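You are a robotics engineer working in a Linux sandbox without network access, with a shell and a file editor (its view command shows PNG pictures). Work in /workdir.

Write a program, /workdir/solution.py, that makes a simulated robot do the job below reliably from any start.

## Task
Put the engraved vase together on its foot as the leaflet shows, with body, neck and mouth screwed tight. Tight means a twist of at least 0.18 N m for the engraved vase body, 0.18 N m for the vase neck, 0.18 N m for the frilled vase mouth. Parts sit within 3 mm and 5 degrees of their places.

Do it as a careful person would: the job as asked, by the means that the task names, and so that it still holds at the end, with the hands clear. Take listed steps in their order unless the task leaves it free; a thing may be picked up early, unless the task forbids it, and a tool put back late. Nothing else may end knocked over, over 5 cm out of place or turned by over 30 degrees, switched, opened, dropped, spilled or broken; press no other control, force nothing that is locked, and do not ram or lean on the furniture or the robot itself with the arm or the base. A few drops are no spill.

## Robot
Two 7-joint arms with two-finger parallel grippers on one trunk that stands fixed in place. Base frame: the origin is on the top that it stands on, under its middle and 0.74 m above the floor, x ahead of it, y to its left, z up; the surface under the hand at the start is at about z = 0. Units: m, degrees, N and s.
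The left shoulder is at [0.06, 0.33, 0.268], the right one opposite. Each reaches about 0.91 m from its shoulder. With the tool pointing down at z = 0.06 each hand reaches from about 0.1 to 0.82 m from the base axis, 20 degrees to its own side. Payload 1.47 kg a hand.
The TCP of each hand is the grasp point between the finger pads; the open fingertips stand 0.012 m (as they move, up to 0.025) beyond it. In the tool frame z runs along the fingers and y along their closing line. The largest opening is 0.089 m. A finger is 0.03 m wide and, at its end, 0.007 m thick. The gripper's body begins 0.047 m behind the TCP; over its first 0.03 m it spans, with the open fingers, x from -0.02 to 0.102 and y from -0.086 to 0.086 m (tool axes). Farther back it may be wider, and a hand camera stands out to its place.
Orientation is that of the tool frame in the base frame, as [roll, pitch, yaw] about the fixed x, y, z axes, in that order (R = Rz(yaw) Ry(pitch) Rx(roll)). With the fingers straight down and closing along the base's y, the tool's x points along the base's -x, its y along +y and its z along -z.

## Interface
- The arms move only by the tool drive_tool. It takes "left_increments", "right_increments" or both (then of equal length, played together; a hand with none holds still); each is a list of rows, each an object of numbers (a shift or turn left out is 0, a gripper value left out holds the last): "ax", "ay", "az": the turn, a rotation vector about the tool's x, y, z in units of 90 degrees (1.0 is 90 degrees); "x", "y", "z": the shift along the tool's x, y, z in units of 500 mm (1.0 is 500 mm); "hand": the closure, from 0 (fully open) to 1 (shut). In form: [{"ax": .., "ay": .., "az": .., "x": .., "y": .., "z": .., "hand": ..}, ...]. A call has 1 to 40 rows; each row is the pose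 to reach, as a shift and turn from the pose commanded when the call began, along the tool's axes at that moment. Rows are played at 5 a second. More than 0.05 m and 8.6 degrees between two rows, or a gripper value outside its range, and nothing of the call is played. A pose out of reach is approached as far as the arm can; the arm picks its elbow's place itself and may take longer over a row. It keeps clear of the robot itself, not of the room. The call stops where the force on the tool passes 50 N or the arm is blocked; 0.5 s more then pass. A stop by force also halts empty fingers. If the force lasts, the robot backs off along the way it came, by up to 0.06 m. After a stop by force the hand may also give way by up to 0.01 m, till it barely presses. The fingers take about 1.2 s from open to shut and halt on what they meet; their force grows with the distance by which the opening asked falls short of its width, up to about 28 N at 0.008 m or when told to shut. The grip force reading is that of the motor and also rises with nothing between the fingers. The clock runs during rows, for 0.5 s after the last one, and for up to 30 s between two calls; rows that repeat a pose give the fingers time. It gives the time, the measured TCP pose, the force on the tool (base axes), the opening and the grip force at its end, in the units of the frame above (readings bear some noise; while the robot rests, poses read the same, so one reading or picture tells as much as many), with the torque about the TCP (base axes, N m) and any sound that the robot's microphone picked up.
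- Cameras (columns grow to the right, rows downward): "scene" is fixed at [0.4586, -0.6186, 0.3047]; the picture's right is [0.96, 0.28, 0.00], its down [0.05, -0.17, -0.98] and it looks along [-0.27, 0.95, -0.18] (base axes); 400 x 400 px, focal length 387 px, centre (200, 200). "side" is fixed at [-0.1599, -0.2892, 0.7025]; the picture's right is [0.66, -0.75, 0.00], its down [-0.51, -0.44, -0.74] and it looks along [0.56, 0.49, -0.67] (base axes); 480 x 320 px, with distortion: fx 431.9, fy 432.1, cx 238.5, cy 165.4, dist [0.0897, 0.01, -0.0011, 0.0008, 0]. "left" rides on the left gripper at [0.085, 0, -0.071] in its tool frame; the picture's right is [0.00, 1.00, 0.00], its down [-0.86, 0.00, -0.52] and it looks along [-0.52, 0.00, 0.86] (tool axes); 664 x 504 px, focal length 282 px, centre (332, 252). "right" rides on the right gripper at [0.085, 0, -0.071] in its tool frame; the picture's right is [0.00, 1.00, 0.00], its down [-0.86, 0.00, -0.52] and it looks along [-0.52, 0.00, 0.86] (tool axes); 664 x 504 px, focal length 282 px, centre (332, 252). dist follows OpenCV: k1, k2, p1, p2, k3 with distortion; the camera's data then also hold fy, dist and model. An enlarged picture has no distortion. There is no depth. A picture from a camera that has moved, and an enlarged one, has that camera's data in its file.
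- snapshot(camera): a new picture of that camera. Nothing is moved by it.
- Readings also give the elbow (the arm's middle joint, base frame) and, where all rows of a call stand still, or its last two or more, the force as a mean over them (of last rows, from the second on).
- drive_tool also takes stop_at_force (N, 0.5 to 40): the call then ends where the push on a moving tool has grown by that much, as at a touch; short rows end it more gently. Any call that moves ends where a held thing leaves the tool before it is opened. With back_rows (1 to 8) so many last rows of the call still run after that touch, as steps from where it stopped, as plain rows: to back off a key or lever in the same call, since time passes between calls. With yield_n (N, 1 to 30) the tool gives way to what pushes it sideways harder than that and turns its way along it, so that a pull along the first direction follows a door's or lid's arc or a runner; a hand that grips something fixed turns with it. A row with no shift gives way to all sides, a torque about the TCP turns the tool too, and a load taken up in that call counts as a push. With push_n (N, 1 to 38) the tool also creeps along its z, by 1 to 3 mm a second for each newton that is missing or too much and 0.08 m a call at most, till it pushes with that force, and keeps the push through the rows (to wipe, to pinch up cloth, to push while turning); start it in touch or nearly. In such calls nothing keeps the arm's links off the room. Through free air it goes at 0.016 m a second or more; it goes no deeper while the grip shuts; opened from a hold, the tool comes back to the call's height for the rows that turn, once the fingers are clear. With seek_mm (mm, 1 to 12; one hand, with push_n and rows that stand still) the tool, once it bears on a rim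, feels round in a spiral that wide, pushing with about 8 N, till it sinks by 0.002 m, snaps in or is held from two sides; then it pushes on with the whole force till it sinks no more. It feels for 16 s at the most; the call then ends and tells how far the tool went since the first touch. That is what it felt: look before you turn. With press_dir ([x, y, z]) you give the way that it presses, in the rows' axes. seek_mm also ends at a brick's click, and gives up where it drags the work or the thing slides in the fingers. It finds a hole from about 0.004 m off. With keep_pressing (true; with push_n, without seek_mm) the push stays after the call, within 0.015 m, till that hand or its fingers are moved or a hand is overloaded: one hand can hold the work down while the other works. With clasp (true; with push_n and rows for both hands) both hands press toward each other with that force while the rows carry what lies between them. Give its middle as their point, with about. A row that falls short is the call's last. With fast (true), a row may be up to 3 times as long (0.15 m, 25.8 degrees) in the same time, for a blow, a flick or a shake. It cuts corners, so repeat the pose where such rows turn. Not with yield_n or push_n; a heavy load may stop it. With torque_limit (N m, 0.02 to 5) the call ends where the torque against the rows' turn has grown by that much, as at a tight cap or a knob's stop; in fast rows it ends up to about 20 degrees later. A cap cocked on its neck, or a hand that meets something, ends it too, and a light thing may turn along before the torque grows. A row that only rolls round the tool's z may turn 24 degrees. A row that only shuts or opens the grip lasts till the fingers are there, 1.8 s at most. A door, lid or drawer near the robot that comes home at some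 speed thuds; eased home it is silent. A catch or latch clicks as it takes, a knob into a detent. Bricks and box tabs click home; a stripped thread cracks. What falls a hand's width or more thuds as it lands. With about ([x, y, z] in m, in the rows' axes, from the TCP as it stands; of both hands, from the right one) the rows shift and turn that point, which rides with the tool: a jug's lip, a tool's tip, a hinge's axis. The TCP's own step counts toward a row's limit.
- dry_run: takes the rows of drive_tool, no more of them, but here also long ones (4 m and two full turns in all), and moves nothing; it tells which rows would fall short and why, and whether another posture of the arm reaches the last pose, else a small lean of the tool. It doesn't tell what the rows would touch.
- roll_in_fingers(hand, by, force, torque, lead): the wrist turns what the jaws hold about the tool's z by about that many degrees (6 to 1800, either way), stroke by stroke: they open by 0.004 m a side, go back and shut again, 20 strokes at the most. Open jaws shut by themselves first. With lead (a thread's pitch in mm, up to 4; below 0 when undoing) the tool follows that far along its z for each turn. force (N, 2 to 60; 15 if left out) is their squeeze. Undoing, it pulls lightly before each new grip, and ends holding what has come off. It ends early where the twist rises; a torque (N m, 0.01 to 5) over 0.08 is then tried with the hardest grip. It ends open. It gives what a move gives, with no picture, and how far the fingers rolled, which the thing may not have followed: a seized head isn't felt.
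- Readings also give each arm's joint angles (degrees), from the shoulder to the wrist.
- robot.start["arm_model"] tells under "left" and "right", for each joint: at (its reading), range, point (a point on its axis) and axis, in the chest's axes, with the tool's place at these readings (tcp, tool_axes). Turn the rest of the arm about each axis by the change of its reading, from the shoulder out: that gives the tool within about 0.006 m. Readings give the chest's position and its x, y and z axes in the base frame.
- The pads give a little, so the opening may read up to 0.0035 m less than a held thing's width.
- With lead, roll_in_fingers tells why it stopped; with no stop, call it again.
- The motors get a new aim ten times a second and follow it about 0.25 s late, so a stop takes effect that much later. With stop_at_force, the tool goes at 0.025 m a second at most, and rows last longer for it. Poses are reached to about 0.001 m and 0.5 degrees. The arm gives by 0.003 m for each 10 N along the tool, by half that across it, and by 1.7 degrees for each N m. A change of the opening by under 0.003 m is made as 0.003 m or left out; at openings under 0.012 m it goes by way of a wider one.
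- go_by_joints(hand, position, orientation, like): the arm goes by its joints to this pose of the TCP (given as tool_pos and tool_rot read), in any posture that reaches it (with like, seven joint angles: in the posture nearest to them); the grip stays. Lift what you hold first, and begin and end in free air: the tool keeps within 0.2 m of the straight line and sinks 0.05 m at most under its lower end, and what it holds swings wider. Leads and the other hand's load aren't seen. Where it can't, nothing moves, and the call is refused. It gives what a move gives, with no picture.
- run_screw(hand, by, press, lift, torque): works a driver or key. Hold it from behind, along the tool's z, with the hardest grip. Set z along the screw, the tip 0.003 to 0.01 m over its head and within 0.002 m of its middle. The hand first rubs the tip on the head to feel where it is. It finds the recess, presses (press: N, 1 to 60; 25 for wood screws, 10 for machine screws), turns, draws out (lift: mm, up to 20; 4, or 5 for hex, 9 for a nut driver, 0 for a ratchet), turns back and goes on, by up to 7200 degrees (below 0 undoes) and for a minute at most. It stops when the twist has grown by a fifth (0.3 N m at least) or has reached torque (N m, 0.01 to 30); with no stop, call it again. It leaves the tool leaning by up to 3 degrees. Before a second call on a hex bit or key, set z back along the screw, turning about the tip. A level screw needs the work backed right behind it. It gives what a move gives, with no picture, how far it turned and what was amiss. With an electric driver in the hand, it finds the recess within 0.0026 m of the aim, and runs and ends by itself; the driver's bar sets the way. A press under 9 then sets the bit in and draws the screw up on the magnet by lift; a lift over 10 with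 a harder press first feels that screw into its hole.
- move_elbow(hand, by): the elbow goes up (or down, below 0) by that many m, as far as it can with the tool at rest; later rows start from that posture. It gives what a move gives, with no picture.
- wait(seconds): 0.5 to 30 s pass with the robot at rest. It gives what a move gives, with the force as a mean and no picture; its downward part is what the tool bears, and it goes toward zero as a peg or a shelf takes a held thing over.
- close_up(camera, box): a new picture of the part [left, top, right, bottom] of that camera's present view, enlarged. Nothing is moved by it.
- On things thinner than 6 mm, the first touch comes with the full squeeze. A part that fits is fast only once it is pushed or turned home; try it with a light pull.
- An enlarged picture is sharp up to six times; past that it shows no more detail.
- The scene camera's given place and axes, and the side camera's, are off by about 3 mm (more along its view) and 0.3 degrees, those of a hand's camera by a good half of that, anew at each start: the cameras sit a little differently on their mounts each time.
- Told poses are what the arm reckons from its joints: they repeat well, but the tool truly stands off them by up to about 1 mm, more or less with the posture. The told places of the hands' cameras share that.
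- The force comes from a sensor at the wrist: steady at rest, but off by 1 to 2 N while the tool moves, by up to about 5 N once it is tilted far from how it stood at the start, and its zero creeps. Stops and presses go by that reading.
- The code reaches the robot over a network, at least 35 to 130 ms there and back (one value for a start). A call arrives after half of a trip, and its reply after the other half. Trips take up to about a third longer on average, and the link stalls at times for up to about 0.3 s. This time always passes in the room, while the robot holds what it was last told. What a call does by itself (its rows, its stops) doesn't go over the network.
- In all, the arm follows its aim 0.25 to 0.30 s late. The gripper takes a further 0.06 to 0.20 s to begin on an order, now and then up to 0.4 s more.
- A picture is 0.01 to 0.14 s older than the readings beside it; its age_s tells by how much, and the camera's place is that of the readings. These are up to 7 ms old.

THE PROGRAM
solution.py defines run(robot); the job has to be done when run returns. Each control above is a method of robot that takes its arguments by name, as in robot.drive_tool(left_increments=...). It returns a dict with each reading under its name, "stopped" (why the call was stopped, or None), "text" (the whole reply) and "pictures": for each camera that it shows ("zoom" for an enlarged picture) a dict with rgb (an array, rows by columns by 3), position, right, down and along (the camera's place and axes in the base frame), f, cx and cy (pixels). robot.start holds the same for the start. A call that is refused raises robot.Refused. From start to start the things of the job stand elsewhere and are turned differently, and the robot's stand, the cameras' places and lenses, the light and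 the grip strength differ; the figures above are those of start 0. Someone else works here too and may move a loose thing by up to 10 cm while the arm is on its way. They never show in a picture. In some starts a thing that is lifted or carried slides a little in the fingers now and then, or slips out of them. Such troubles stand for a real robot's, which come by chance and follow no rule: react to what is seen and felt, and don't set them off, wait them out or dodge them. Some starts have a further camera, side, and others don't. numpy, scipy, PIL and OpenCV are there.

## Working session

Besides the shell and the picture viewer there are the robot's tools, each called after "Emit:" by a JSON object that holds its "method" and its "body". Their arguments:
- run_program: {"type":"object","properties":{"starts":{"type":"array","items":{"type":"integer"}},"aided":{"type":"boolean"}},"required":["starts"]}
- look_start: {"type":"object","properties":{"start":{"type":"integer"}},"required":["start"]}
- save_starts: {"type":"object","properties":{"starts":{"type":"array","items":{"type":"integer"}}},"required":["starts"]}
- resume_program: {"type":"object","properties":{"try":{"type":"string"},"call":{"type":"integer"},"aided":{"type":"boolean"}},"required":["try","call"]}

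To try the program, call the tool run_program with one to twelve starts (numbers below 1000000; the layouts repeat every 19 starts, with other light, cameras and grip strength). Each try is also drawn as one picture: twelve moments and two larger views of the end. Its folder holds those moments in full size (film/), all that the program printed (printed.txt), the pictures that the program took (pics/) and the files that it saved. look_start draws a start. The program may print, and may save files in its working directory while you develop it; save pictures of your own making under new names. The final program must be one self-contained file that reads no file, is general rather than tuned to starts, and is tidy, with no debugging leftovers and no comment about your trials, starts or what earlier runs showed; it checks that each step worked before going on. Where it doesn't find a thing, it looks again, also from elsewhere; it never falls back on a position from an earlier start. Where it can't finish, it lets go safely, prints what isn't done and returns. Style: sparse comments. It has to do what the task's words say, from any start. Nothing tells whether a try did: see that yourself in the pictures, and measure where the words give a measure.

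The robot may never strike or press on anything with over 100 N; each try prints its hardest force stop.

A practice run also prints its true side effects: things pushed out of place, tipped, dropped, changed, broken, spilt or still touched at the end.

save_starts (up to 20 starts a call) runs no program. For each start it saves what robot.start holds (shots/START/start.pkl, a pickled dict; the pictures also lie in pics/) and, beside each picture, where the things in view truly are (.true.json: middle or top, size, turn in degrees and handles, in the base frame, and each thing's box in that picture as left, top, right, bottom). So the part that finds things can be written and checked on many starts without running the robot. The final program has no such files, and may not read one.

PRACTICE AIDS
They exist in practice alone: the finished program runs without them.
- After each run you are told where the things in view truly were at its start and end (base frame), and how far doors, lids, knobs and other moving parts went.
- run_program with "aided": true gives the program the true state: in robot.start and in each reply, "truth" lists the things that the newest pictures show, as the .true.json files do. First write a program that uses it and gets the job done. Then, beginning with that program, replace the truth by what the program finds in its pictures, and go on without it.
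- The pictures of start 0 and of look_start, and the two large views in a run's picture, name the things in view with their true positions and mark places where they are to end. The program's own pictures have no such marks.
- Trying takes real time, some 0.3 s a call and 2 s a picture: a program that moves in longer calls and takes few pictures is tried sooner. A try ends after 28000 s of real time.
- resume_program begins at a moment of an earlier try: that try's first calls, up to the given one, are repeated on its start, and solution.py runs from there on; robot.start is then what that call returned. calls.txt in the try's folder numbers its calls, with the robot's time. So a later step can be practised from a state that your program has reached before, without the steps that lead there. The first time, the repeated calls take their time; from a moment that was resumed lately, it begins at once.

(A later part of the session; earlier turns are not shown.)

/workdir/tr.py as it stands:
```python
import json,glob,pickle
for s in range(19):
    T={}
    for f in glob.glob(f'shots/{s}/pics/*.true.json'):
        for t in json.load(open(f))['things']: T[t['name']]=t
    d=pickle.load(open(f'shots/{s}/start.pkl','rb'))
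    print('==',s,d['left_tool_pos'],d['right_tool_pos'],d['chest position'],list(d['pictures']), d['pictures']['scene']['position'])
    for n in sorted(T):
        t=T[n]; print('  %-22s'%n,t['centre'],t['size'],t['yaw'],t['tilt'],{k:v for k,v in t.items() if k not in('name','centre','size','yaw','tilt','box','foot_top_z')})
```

View /workdir/v/a.png

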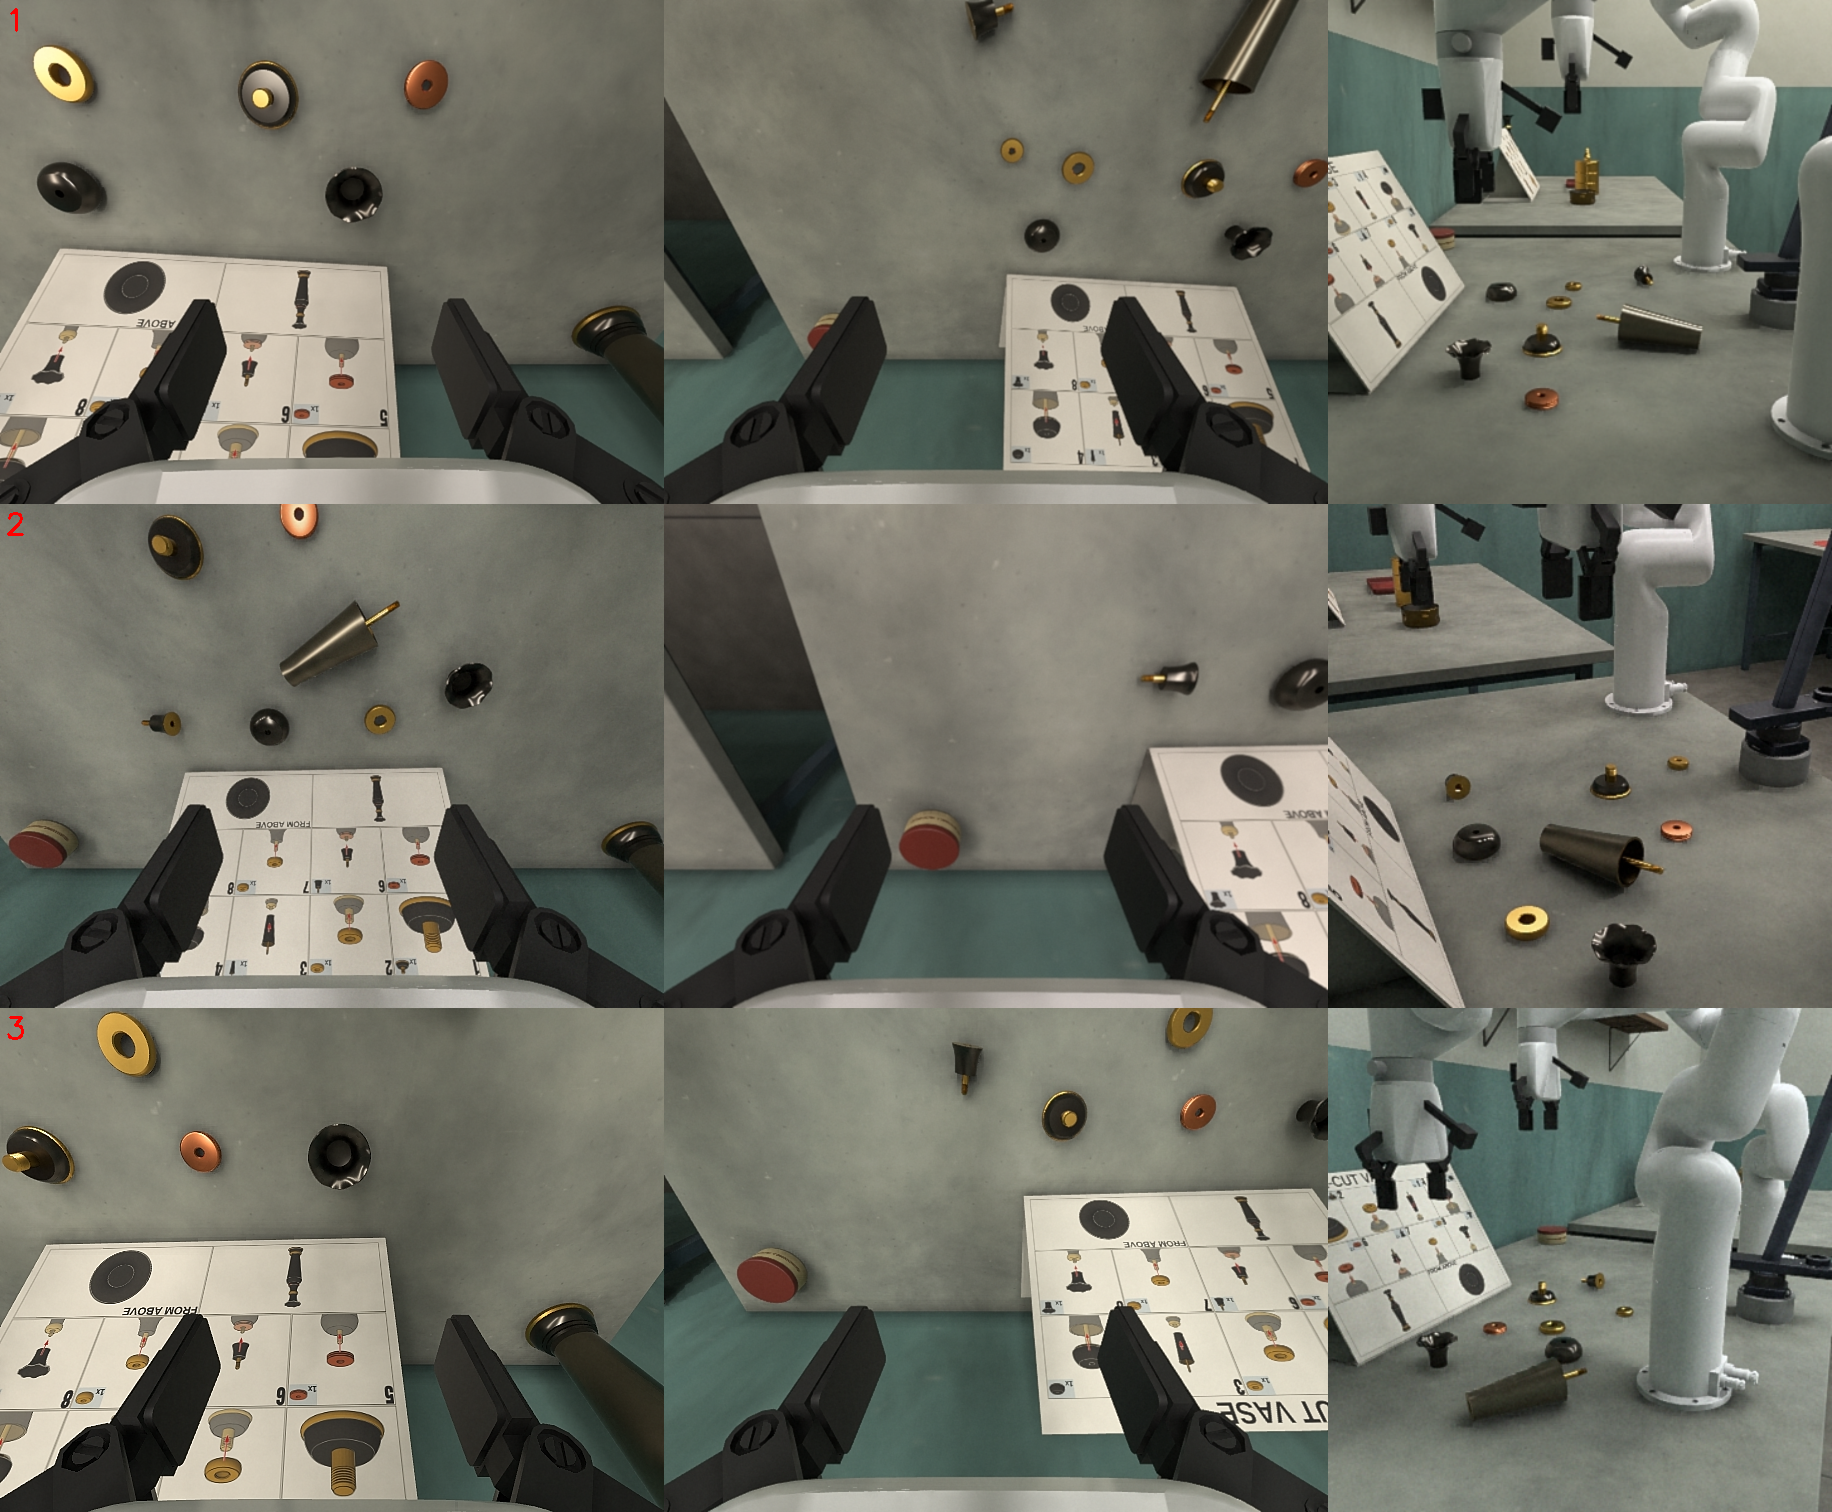

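View /workdir/v/b.png

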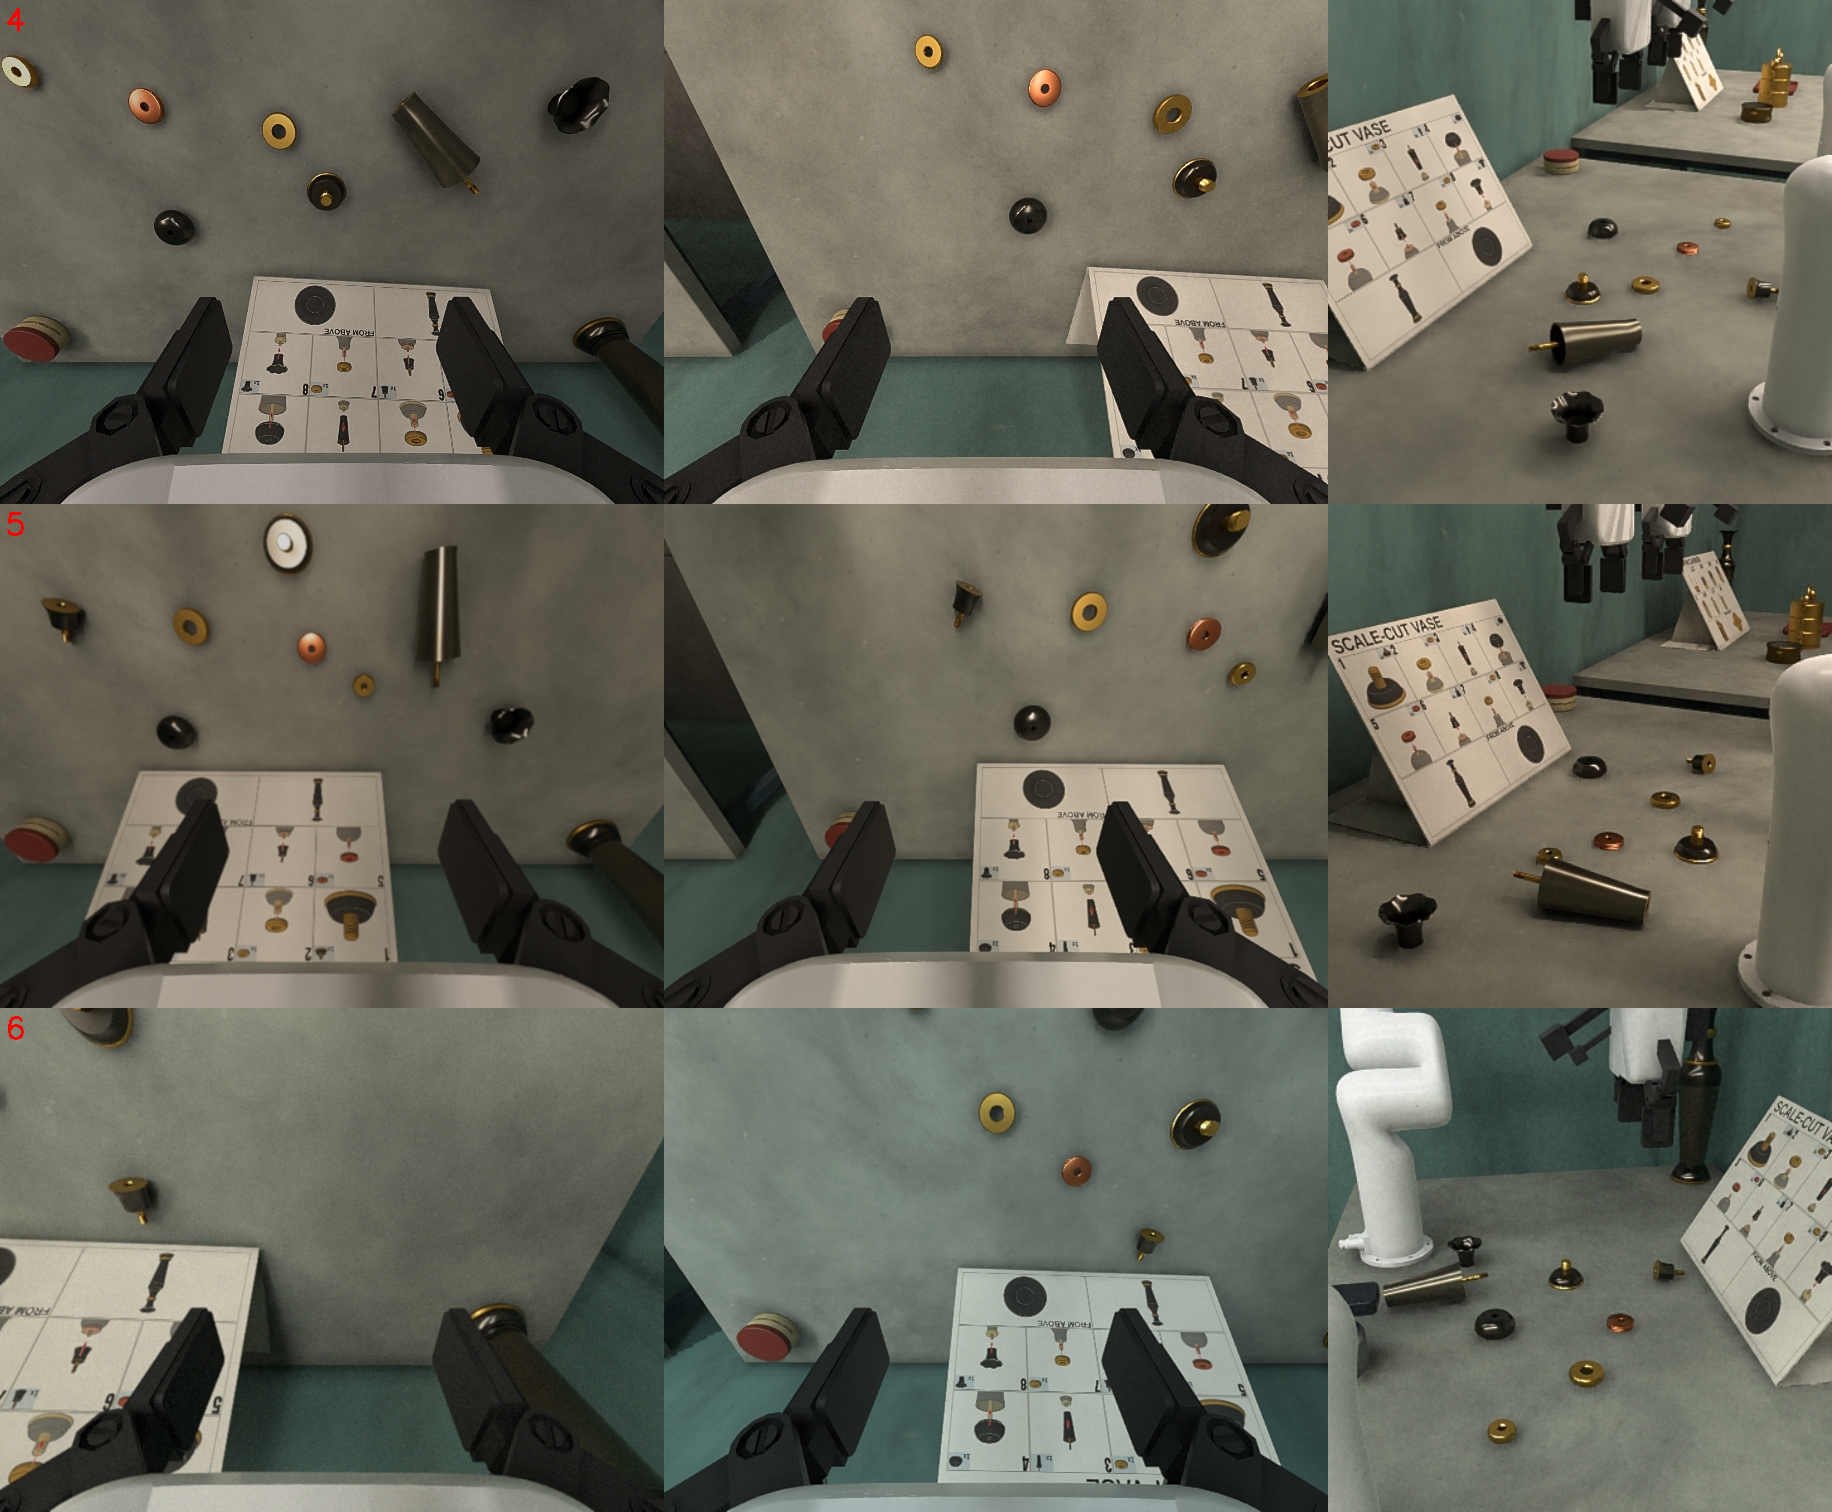

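```bash
cd /workdir; cat > base.py <<'E'
import numpy as np, cv2
from scipy.spatial.transform import Rotation as Rot
def unit(v):
    v=np.asarray(v,float); return v/np.linalg.norm(v)
def frame(z,x):
    z=unit(z); x=np.asarray(x,float); x=unit(x-z*(x@z)); return np.column_stack([x,np.cross(z,x),z])
def down(yaw):
    a=np.radians(yaw); return frame([0,0,-1],[-np.cos(a),-np.sin(a),0])
class Bot:
    def __init__(s,robot):
        s.r=robot; s.last=robot.start
    def pose(s,h):
        return np.array(s.last[h+'_tool_pos']), Rot.from_euler('xyz',s.last[h+'_tool_rot'],degrees=True).as_matrix()
    def rows(s,h,p,R,hand=None,step=0.045,ang=8):
        p0,R0=s.pose(h); d=R0.T@(np.asarray(p)-p0); w=Rot.from_matrix(R0.T@R).as_rotvec(degrees=True)
        n=max(1,int(np.ceil(max(np.linalg.norm(d)/step,np.linalg.norm(w)/ang))))
        out=[]
        for i in range(1,n+1):
            t=i/n; r=dict(zip(('x','y','z','ax','ay','az'),map(float,np.r_[d*t/0.5,w*t/90])))
            if hand is not None: r['hand']=hand
            out.append(r)
        return out
    def go(s,h,p,R,hand=None,step=0.045,**k):
        s.last=s.r.drive_tool(**{h+'_increments':s.rows(h,p,R,hand,step)},**k); return s.last
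def project(pic,P):
    d=np.asarray(P)-pic['position']; z=d@pic['along']
    return np.stack([pic['cx']+pic['f']*(d@pic['right'])/z,pic['cy']+pic['f']*(d@pic['down'])/z],-1)
E
cat base.py > solution.py; cat >> solution.py <<'E'
def run(robot):
    b=Bot(robot)
    T={t['name']:t for t in robot.start['truth']} if isinstance(robot.start['truth'],list) else robot.start['truth']
    print(robot.start['truth'])
    r=b.go('left',[0.42,0.27,0.26],frame([0.5,0,-0.86],[1,0,0]) @ np.eye(3) if False else frame([0.5,0,-0.86],[-1,0,0]))
    print(r.keys()); print(r['text']); print(r['pictures'].keys())
    r=b.go('left',[0.42,0.27,0.2],frame([0.7,0,-0.7],[-1,0,0]))
    print(r['text'])
    r=robot.snapshot(camera='left'); print(r['text'])
    print(robot.dry_run(left_increments=b.rows('left',[0.40,0.27,0.1],frame([1,0,-0.0],[0,0,1])))['text'])
    r=b.go('left',[0.35,0.27,0.25],frame([1,0,-0.3],[0,0,-1]))
    print(r['text'])
    r=robot.snapshot(camera='left')
    r=robot.close_up(camera='side',box=[200,0,370,170]); print(r['text']); print({k:(v if k!='rgb' else v.shape) for k,v in r['pictures']['zoom'].items()})
E
```

```text
(no output)
```

Emit:
{"method": "run_program", "body": {"starts": [0], "aided": true}}

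```text
start 0: the program ran to its end; ended at 5 s after 7 calls; force stops 0; side effects: none; picture: runs/002_start0/film.png
truly, at the start (base frame, m): vase foot middle [0.256, -0.067, 0.019], turned 98.0 degrees; wide bead ring middle [0.121, 0.248, 0.006], turned 90.0 degrees; vase shoulder middle [0.296, 0.34, 0.013], turned 130.0 degrees; reeded bead ring middle [0.276, 0.194, 0.005], turned 73.0 degrees; small bead ring middle [0.306, 0.016, 0.006], turned 123.0 degrees; engraved vase body middle [0.416, 0.21, 0.025], turned 34.0 degrees; vase neck middle [0.448, 0.091, 0.013], turned -27.0 degrees; frilled vase mouth middle [0.375, 0.458, 0.02], turned 12.0 degrees; leaflet middle [0.657, 0.269, 0.133], turned -95.0 degrees
truly, at the end (base frame, m): vase foot middle [0.256, -0.067, 0.019], turned 98.0 degrees; wide bead ring middle [0.121, 0.248, 0.006], turned 90.0 degrees; vase shoulder middle [0.296, 0.34, 0.013], turned 130.0 degrees; reeded bead ring middle [0.276, 0.194, 0.005], turned 73.0 degrees; small bead ring middle [0.306, 0.016, 0.006], turned 123.0 degrees; engraved vase body middle [0.416, 0.21, 0.025], turned 34.0 degrees; vase neck middle [0.448, 0.091, 0.013], turned -27.0 degrees; frilled vase mouth middle [0.375, 0.458, 0.02], turned 12.0 degrees; leaflet middle [0.657, 0.269, 0.133], turned -95.0 degrees
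ight_elbow: [0.051, -0.335, 0.566]
left joints allow a turn about the tool's z of: [50.0, -360.0]
chest position: [0.0, 0.0002, 0.2681]
chest axes: [[1.0, 0.0001, 0.0], [-0.0001, 1.0, 0.0], [0.0, 0.0, 1.0]]
dict_keys([])
time: 2.6
left_tool_pos: [0.4202, 0.2698, 0.2007]
left_tool_rot: [-179.9, 45.5, -179.9]
left_force: [0.6, -1.2, 0.4]
left_wrist_torque: [0.11, 0.12, 0.05]
left_grip_width: 0.0888
left_gripper_force: 0.1
left_joint angles: [30.3, -42.9, -30.6, 169.1, -86.6, 18.8, -103.8]
left_elbow: [-0.07, 0.4371, 0.513]
right_tool_pos: [0.3853, -0.0709, 0.2984]
right_tool_rot: [-179.9, 0.0, -180.0]
right_force: [0.0, -0.1, -0.1]
right_wrist_torque: [0.01, 0.0, 0.0]
right_grip_width: 0.0888
right_gripper_force: 0.0
right_joint angles: [37.0, -12.2, 1.4, 118.2, 0.3, 74.0, -141.7]
right_elbow: [0.051, -0.335, 0.566]
left joints allow a turn about the tool's z of: [70.0, -360.0]
chest position: [0.0, 0.0002, 0.2681]
chest axes: [[1.0, 0.0001, 0.0], [-0.0001, 1.0, 0.0], [0.0, 0.0, 1.0]]
taken
left hand would fall short: row 16, 17, 18, 19, 20, 21, 22, 23 (row 16: the arm would meet the robot's body; short by 0.003 m and 5.0 degrees; no clear posture reaches the last pose from here; it does with the tool turned by [0.0, 0.0, 15.0] degrees about the base axes)
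time: 4.3
left_tool_pos: [0.3642, 0.2708, 0.2396]
left_tool_rot: [179.7, 67.4, 179.9]
left_force: [0.8, -1.5, -0.2]
left_wrist_torque: [0.07, 0.03, 0.11]
left_grip_width: 0.0888
left_gripper_force: 0.0
left_joint angles: [-3.7, -70.3, -0.9, 181.3, -118.6, -3.6, -63.7]
left_elbow: [-0.1981, 0.314, 0.4161]
left hand out of reach, approached as far as the arm can: row 4 (row 4: the arm would meet the robot's body; short by 0.017 m and 6.0 degrees)
right_tool_pos: [0.3854, -0.0711, 0.2984]
right_tool_rot: [-179.9, 0.0, -180.0]
right_force: [0.0, 0.2, 0.0]
right_wrist_torque: [-0.03, 0.0, -0.01]
right_grip_width: 0.0888
right_gripper_force: 0.1
right_joint angles: [37.0, -12.2, 1.4, 118.3, 0.3, 74.0, -141.7]
right_elbow: [0.051, -0.335, 0.566]
left joints allow a turn about the tool's z of: [0.0, -240.0]
chest position: [0.0, 0.0002, 0.2681]
chest axes: [[1.0, 0.0001, 0.0], [-0.0001, 1.0, 0.0], [0.0, 0.0, 1.0]]
1.91 times; it has an f, cx and cy of its own
{'position': array([-0.1599, -0.2892,  0.7025]), 'right': array([ 0.6583, -0.7527,  0.    ]), 'down': array([-0.5077, -0.444 , -0.7383]), 'along': array([ 0.5557,  0.4861, -0.6745]), 'f': 825.2, 'cx': 152.1, 'cy': 311.2, 'age_s': 0.095, 'rgb': (320, 480, 3)}
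```

```bash
cd /workdir; ls -R runs/002_start0; head -c 2500 runs/002_start0/printed.txt; cat runs/002_start0/calls.txt | cut -c1-300
```

```text
runs/002_start0:
calls.txt
film
film.png
pics
printed.txt
solution.py

runs/002_start0/film:
00_0s.png
01_0s.png
02_0s.png
03_0s.png
04_0s.png
05_0s.png
06_5s.png
07_5s.png
08_5s.png
09_5s.png
10_5s.png
11_5s.png

runs/002_start0/pics:
000_left.json
000_left.png
000_right.json
000_right.png
000_scene.json
000_scene.png
000_side.json
000_side.png
003_left.json
003_left.png
006_left.json
006_left.png
007_zoom.json
007_zoom.png
[{'name': 'vase foot', 'centre': [0.256, -0.067, 0.019], 'size': [0.058, 0.058, 0.038], 'yaw': 98.0, 'tilt': 0, 'foot_top_z': [0.0, 0.038]}, {'name': 'wide bead ring', 'centre': [0.121, 0.248, 0.006], 'size': [0.046, 0.046, 0.011], 'yaw': 90.0, 'tilt': 0, 'foot_top_z': [0.0, 0.011]}, {'name': 'vase shoulder', 'centre': [0.296, 0.34, 0.013], 'size': [0.058, 0.058, 0.025], 'yaw': 130.0, 'tilt': 0, 'foot_top_z': [0.0, 0.025]}, {'name': 'reeded bead ring', 'centre': [0.276, 0.194, 0.005], 'size': [0.04, 0.04, 0.009], 'yaw': 73.0, 'tilt': 0, 'foot_top_z': [0.0, 0.009]}, {'name': 'small bead ring', 'centre': [0.306, 0.016, 0.006], 'size': [0.033, 0.033, 0.011], 'yaw': 123.0, 'tilt': 0, 'foot_top_z': [0.0, 0.011]}, {'name': 'engraved vase body', 'centre': [0.416, 0.21, 0.025], 'size': [0.058, 0.058, 0.156], 'yaw': 34.0, 'tilt': 85, 'foot_top_z': [-0.011, 0.061]}, {'name': 'vase neck', 'centre': [0.448, 0.091, 0.013], 'size': [0.035, 0.035, 0.049], 'yaw': -27.0, 'tilt': 100, 'foot_top_z': [-0.008, 0.034]}, {'name': 'frilled vase mouth', 'centre': [0.375, 0.458, 0.02], 'size': [0.058, 0.058, 0.04], 'yaw': 12.0, 'tilt': 0, 'foot_top_z': [0.0, 0.04]}, {'name': 'leaflet', 'centre': [0.657, 0.269, 0.133], 'size': [0.42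, 0.193, 0.265], 'yaw': -95.0, 'tilt': 0, 'foot_top_z': [0.0, 0.265]}]
dict_keys(['stopped', 'text', 'time', 'left_tool_pos', 'left_tool_rot', 'left_force', 'left_wrist_torque', 'left_grip_width', 'left_gripper_force', 'left_joint angles', 'left_elbow', 'right_tool_pos', 'right_tool_rot', 'right_force', 'right_wrist_torque', 'right_grip_width', 'right_gripper_force', 'right_joint angles', 'right_elbow', "left joints allow a turn about the tool's z of", 'chest position', 'chest axes', 'truth', 'pictures'])
time: 1.6
left_tool_pos: [0.4198, 0.2699, 0.26]
left_tool_rot: [179.9, 29.9, -180.0]
left_force: [0.5, -0.6, 0.2]
left_wrist_torque: [0.07, 0.1, 0.0]
left_grip_width: 0.0888
left_gripper_force: 0.0
left_joint angles: [48.2, -50.8, -31.9, 156.0, -48.0, 49.1, -133.4]
left_elbow: [-0.0521, 0.4967, 0.4879]
right_tool_pos: [0.3853, -0.071, 0.2984]
right_tool_rot: [-179.9, 0.0, -180.0]
right_force: [0.0, -0.1, 0.1]
right_wrist_torque: [0.02, 0.0, 0.0]
right_grip_width: 0.0888
right_gripper_force: 0.1
right_joint angles: [37.0, -12.2, 1.4, 118.3, 0.3, 74.0, -141.7]
right_elbow: [0.051, -0.335, 0.566]
left joints allow a turn about the tool's z of: [50.0, -360.0]
chest position: [0.0, 0.0002, 0.2681]
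chest axes: [[1.0, 0.0001, 0.0], [-0.0001, 1.0, 0.0], [0.0, 0.1 1.6 s drive_tool
2 2.6 s drive_tool
3 2.7 s snapshot
4 2.8 s dry_run
5 4.3 s drive_tool
6 4.4 s snapshot
7 4.5 s close_up
```

View /workdir/runs/002_start0/film.png

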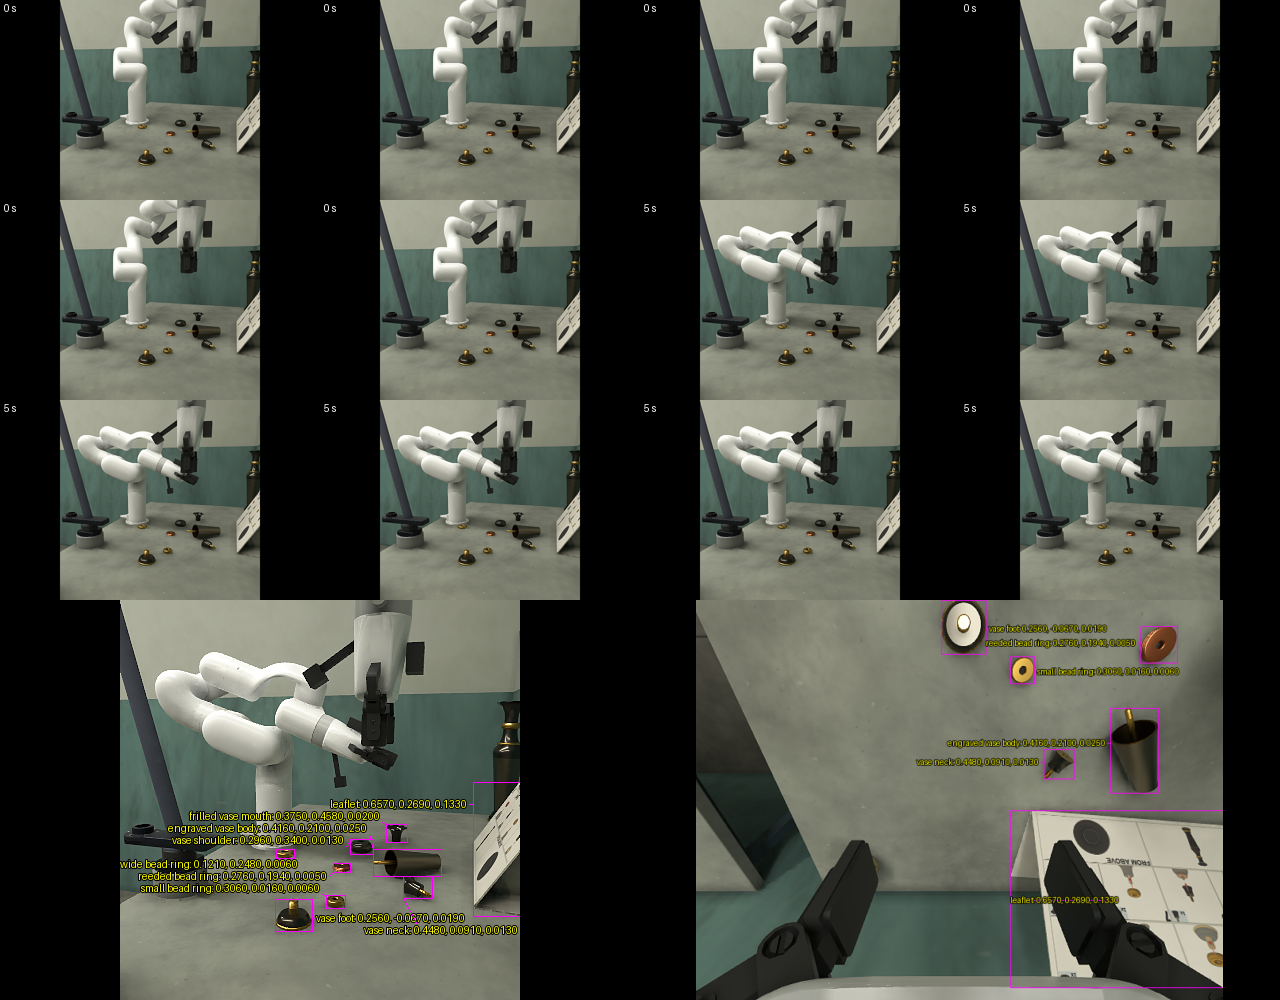

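View /workdir/runs/002_start0/pics/003_left.png

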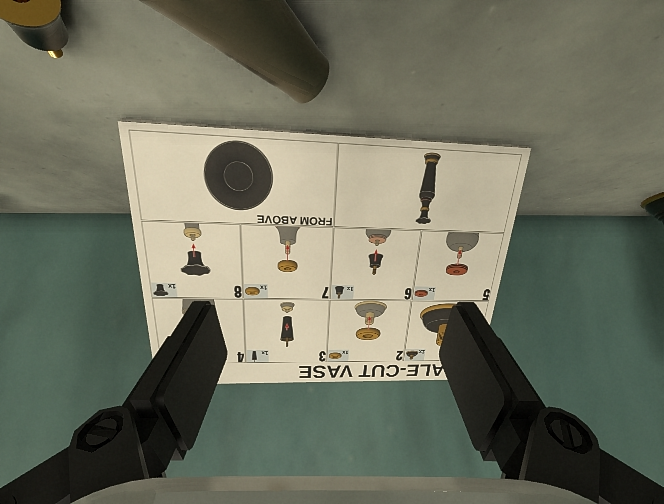

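```bash
cd /workdir; cat base.py > solution.py; cat >> solution.py <<'E'
def zoom(robot,cam,pic,P,half):
    u,v=project(pic,P); hw=half*664/504
    return robot.close_up(camera=cam,box=[int(max(0,u-hw)),int(max(0,v-half)),int(min(664,u+hw)),int(min(504,v+half))])['pictures']['zoom']
def run(robot):
    b=Bot(robot)
    T={t['name']:t for t in robot.start['truth']}
    r=b.go('left',[0.45,0.27,0.32],frame([0.7,0,-0.7],[-1,0,0]))
    pic=robot.snapshot(camera='left')['pictures']['left']
    L=T['leaflet']
    ims=[]
    for y in (0.37,0.17):
      for x,z in ((0.67,0.19),(0.62,0.10)):
        z=zoom(robot,'left',pic,[x,y,z],55)
    b.go('left',[0.35,0.27,0.3],down(0))
    for n in T:
        if n=='leaflet': continue
        c=np.array(T[n]['centre'])
        h='left' if c[1]>0.1 else 'right'
        if h=='left': b.go('right',[0.35,-0.25,0.3],down(0))
        else: b.go('left',[0.35,0.35,0.3],down(0))
        b.go(h,[max(c[0],0.25),c[1],0.16],down(0))
        pic=robot.snapshot(camera=h)['pictures'][h]
        zoom(robot,h,pic,c,60 if 'body' not in n else 130)
E
```

```text
(no output)
```

Emit:
{"method": "run_program", "body": {"starts": [0], "aided": true}}

```text
start 0: the program ran to its end; ended at 36 s after 39 calls; force stops 0; side effects: none; picture: runs/003_start0/film.png
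truly, at the start (base frame, m): vase foot middle [0.256, -0.067, 0.019], turned 98.0 degrees; wide bead ring middle [0.121, 0.248, 0.006], turned 90.0 degrees; vase shoulder middle [0.296, 0.34, 0.013], turned 130.0 degrees; reeded bead ring middle [0.276, 0.194, 0.005], turned 73.0 degrees; small bead ring middle [0.306, 0.016, 0.006], turned 123.0 degrees; engraved vase body middle [0.416, 0.21, 0.025], turned 34.0 degrees; vase neck middle [0.448, 0.091, 0.013], turned -27.0 degrees; frilled vase mouth middle [0.375, 0.458, 0.02], turned 12.0 degrees; leaflet middle [0.657, 0.269, 0.133], turned -95.0 degrees
truly, at the end (base frame, m): vase foot middle [0.256, -0.067, 0.019], turned 98.0 degrees; wide bead ring middle [0.121, 0.248, 0.006], turned 90.0 degrees; vase shoulder middle [0.296, 0.34, 0.013], turned 130.0 degrees; reeded bead ring middle [0.276, 0.194, 0.005], turned 73.0 degrees; small bead ring middle [0.306, 0.016, 0.006], turned 123.0 degrees; engraved vase body middle [0.416, 0.21, 0.025], turned 34.0 degrees; vase neck middle [0.448, 0.091, 0.013], turned -27.0 degrees; frilled vase mouth middle [0.375, 0.458, 0.02], turned 12.0 degrees; leaflet middle [0.657, 0.269, 0.133], turned -95.0 degrees; rouge can middle [0.695, -0.3, 0.021], turned -110.0 degrees
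```

```bash
cd /workdir; ls runs/003_start0/pics/*zoom.png; cat > grid.py <<'E'
import sys,cv2,numpy as np
def grid(files,out,cols=2,rot=False,w=None):
    ims=[]
    for f in files:
        im=cv2.imread(f)
        if rot: im=im[::-1,::-1].copy()
        W=w or 664; H=int(W*504/664)
        s=min(W/im.shape[1],H/im.shape[0]); im=cv2.resize(im,None,fx=s,fy=s,interpolation=cv2.INTER_AREA)
        c=np.zeros((H,W,3),np.uint8); c[:im.shape[0],:im.shape[1]]=im[:H,:W]
        cv2.putText(c,f.split('/')[-1][:-4],(3,14),0,0.5,(0,255,255),1); ims.append(c)
    while len(ims)%cols: ims.append(np.zeros_like(ims[0]))
    cv2.imwrite(out,np.vstack([np.hstack(ims[i:i+cols]) for i in range(0,len(ims),cols)]))
if __name__=='__main__':
    out,cols,w,rot=sys.argv[1],int(sys.argv[2]),int(sys.argv[3]),int(sys.argv[4]); grid(sys.argv[5:],out,cols,rot,w)
E
Z=($(ls runs/003_start0/pics/*zoom.png)); python3 grid.py v/a.png 2 664 1 ${Z[0]} ${Z[2]} ${Z[1]} ${Z[3]}; python3 grid.py v/b.png 3 560 0 ${Z[@]:4}
```

```text
runs/003_start0/pics/003_zoom.png
runs/003_start0/pics/004_zoom.png
runs/003_start0/pics/005_zoom.png
runs/003_start0/pics/006_zoom.png
runs/003_start0/pics/012_zoom.png
runs/003_start0/pics/017_zoom.png
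runs/003_start0/pics/021_zoom.png
runs/003_start0/pics/026_zoom.png
runs/003_start0/pics/030_zoom.png
runs/003_start0/pics/035_zoom.png
runs/003_start0/pics/040_zoom.png
runs/003_start0/pics/044_zoom.png
```

View /workdir/v/a.png

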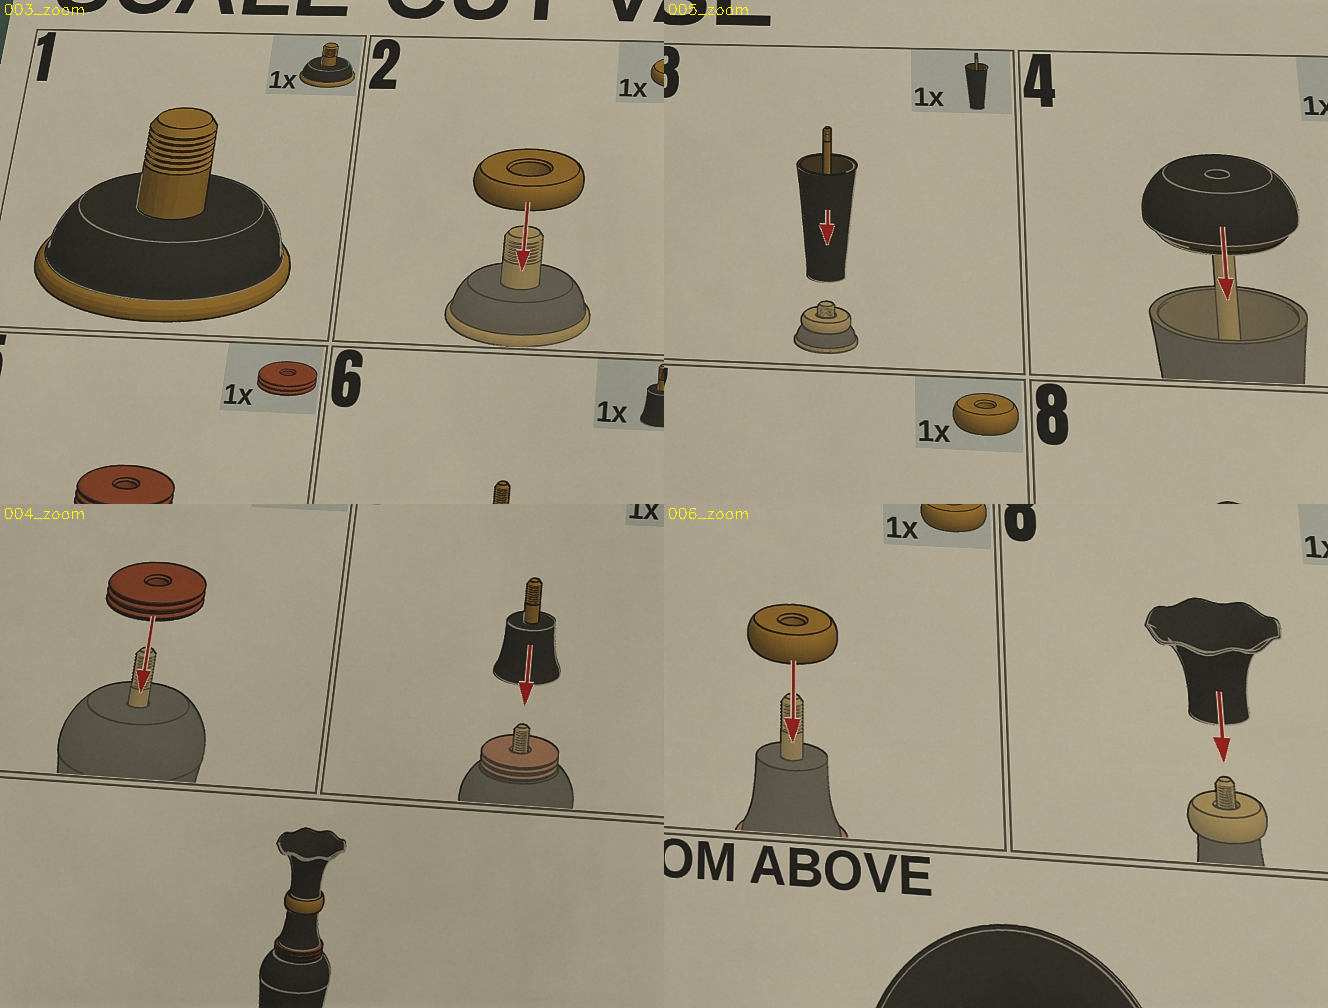

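View /workdir/v/b.png

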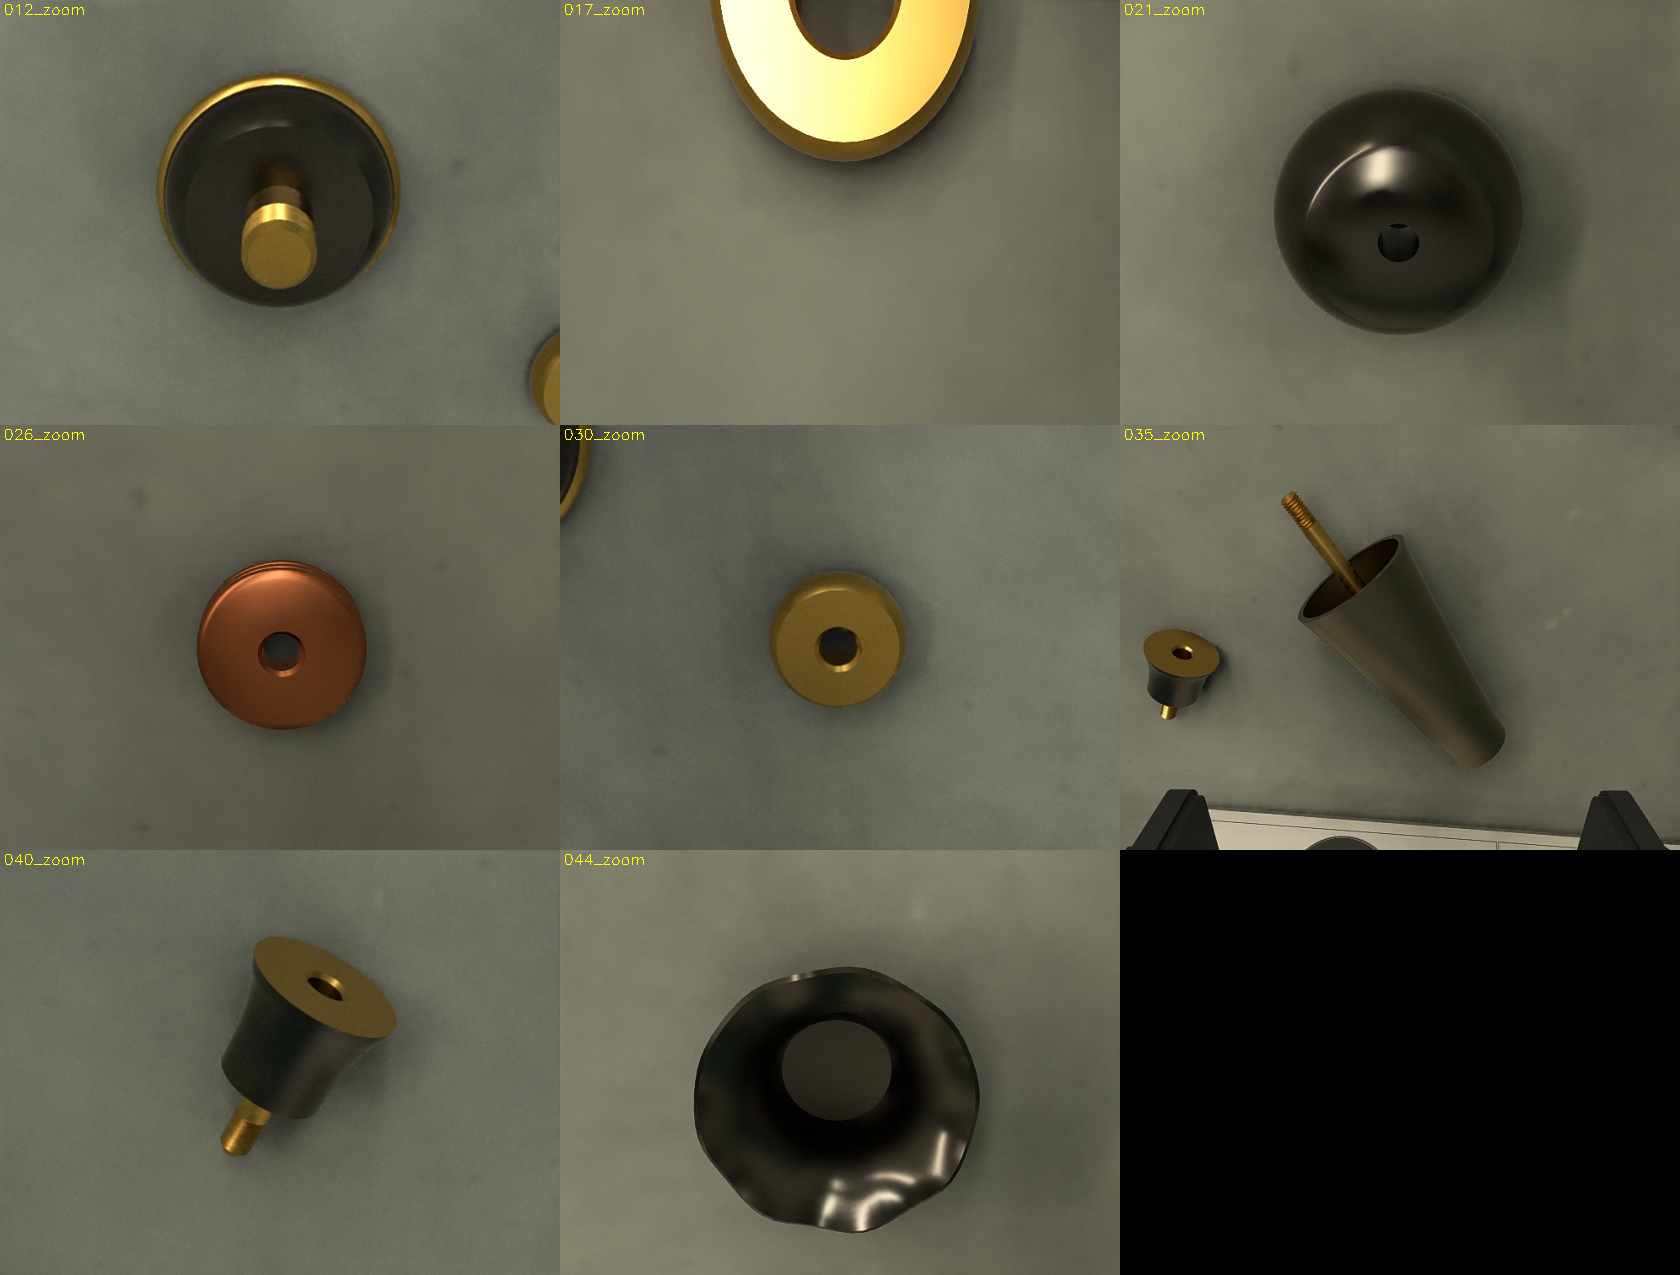

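```bash
cd /workdir
cat base.py > solution.py; cat >> solution.py <<'E'
def zoom(robot,cam,pic,P,half):
    H,W=pic['rgb'].shape[:2]
    u,v=project(pic,P); hw=half*W/H
    return robot.close_up(camera=cam,box=[int(max(0,u-hw)),int(max(0,v-half)),int(min(W,u+hw)),int(min(H,v+half))])['pictures']['zoom']
def run(robot):
    b=Bot(robot)
    sc=robot.start['pictures']['scene']
    b.go('left',[0.35,0.4,0.35],down(0))
    b.go('right',[0.35,-0.12,0.2],down(16))
    zoom(robot,'scene',sc,[0.33,-0.12,0.3],130)
    b.go('right',[0.35,-0.12,0.2],down(16),hand=1)
    robot.wait(seconds=2)
    zoom(robot,'scene',sc,[0.33,-0.12,0.3],130)
    b.go('right',[0.35,-0.12,0.2],down(-74),hand=0)
    robot.wait(seconds=2)
    zoom(robot,'scene',sc,[0.33,-0.12,0.3],130)
    for h in (0.2,0.4,0.6,0.8,1.0):
        r=b.go('right',[0.35,-0.12,0.2],down(-74),hand=h)
        r=robot.wait(seconds=1); print(h,r['right_grip_width'],r['right_gripper_force'])
        zoom(robot,'scene',sc,[0.35,-0.12,0.22],50)
    b.go('right',[0.35,-0.12,0.3],down(0),hand=0)
    r=b.go('right',[0.3,-0.05,0.35],down(-90)); print(r['right_joint angles'])
    r=b.go('right',[0.3,-0.05,0.35],down(-180)); print(r['right_joint angles'])
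    robot.snapshot(camera='right')
    r=b.go('left',[0.35,0.25,0.35],down(-90)); print(r['left_joint angles'])
    r=b.go('left',[0.35,0.25,0.35],down(-160)); print(r['left_joint angles'])
    robot.snapshot(camera='left')
    robot.snapshot(camera='side')
E
```

```text
(no output)
```

Emit:
{"method": "run_program", "body": {"starts": [0]}}

```text
start 0: the program ran to its end; ended at 42 s after 32 calls; force stops 0; side effects: none; picture: runs/004_start0/film.png
truly, at the start (base frame, m): vase foot middle [0.256, -0.067, 0.019], turned 98.0 degrees; wide bead ring middle [0.121, 0.248, 0.006], turned 90.0 degrees; vase shoulder middle [0.296, 0.34, 0.013], turned 130.0 degrees; reeded bead ring middle [0.276, 0.194, 0.005], turned 73.0 degrees; small bead ring middle [0.306, 0.016, 0.006], turned 123.0 degrees; engraved vase body middle [0.416, 0.21, 0.025], turned 34.0 degrees; vase neck middle [0.448, 0.091, 0.013], turned -27.0 degrees; frilled vase mouth middle [0.375, 0.458, 0.02], turned 12.0 degrees; leaflet middle [0.657, 0.269, 0.133], turned -95.0 degrees
truly, at the end (base frame, m): vase foot middle [0.256, -0.067, 0.019], turned 98.0 degrees; wide bead ring middle [0.121, 0.248, 0.006], turned 90.0 degrees; vase shoulder middle [0.296, 0.34, 0.013], turned 130.0 degrees; reeded bead ring middle [0.276, 0.194, 0.005], turned 73.0 degrees; small bead ring middle [0.306, 0.016, 0.006], turned 123.0 degrees; engraved vase body middle [0.416, 0.21, 0.025], turned 34.0 degrees; vase neck middle [0.448, 0.091, 0.013], turned -27.0 degrees; frilled vase mouth middle [0.375, 0.458, 0.02], turned 12.0 degrees; leaflet middle [0.657, 0.269, 0.133], turned -95.0 degrees
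0.2 0.0709 0.0
0.4 0.0528 0.1
0.6 0.036 0.1
0.8 0.0179 0.1
1.0 0.0 22.7
[25.5, -22.4, 19.0, 117.5, 7.0, 83.9, -47.8]
[7.5, -25.9, 32.3, 117.4, 13.8, 85.3, 36.4]
[141.3, -93.9, -28.8, 117.3, -54.6, 144.0, -175.0]
[156.1, -100.0, -19.7, 114.6, -55.1, 156.3, -175.2]
```

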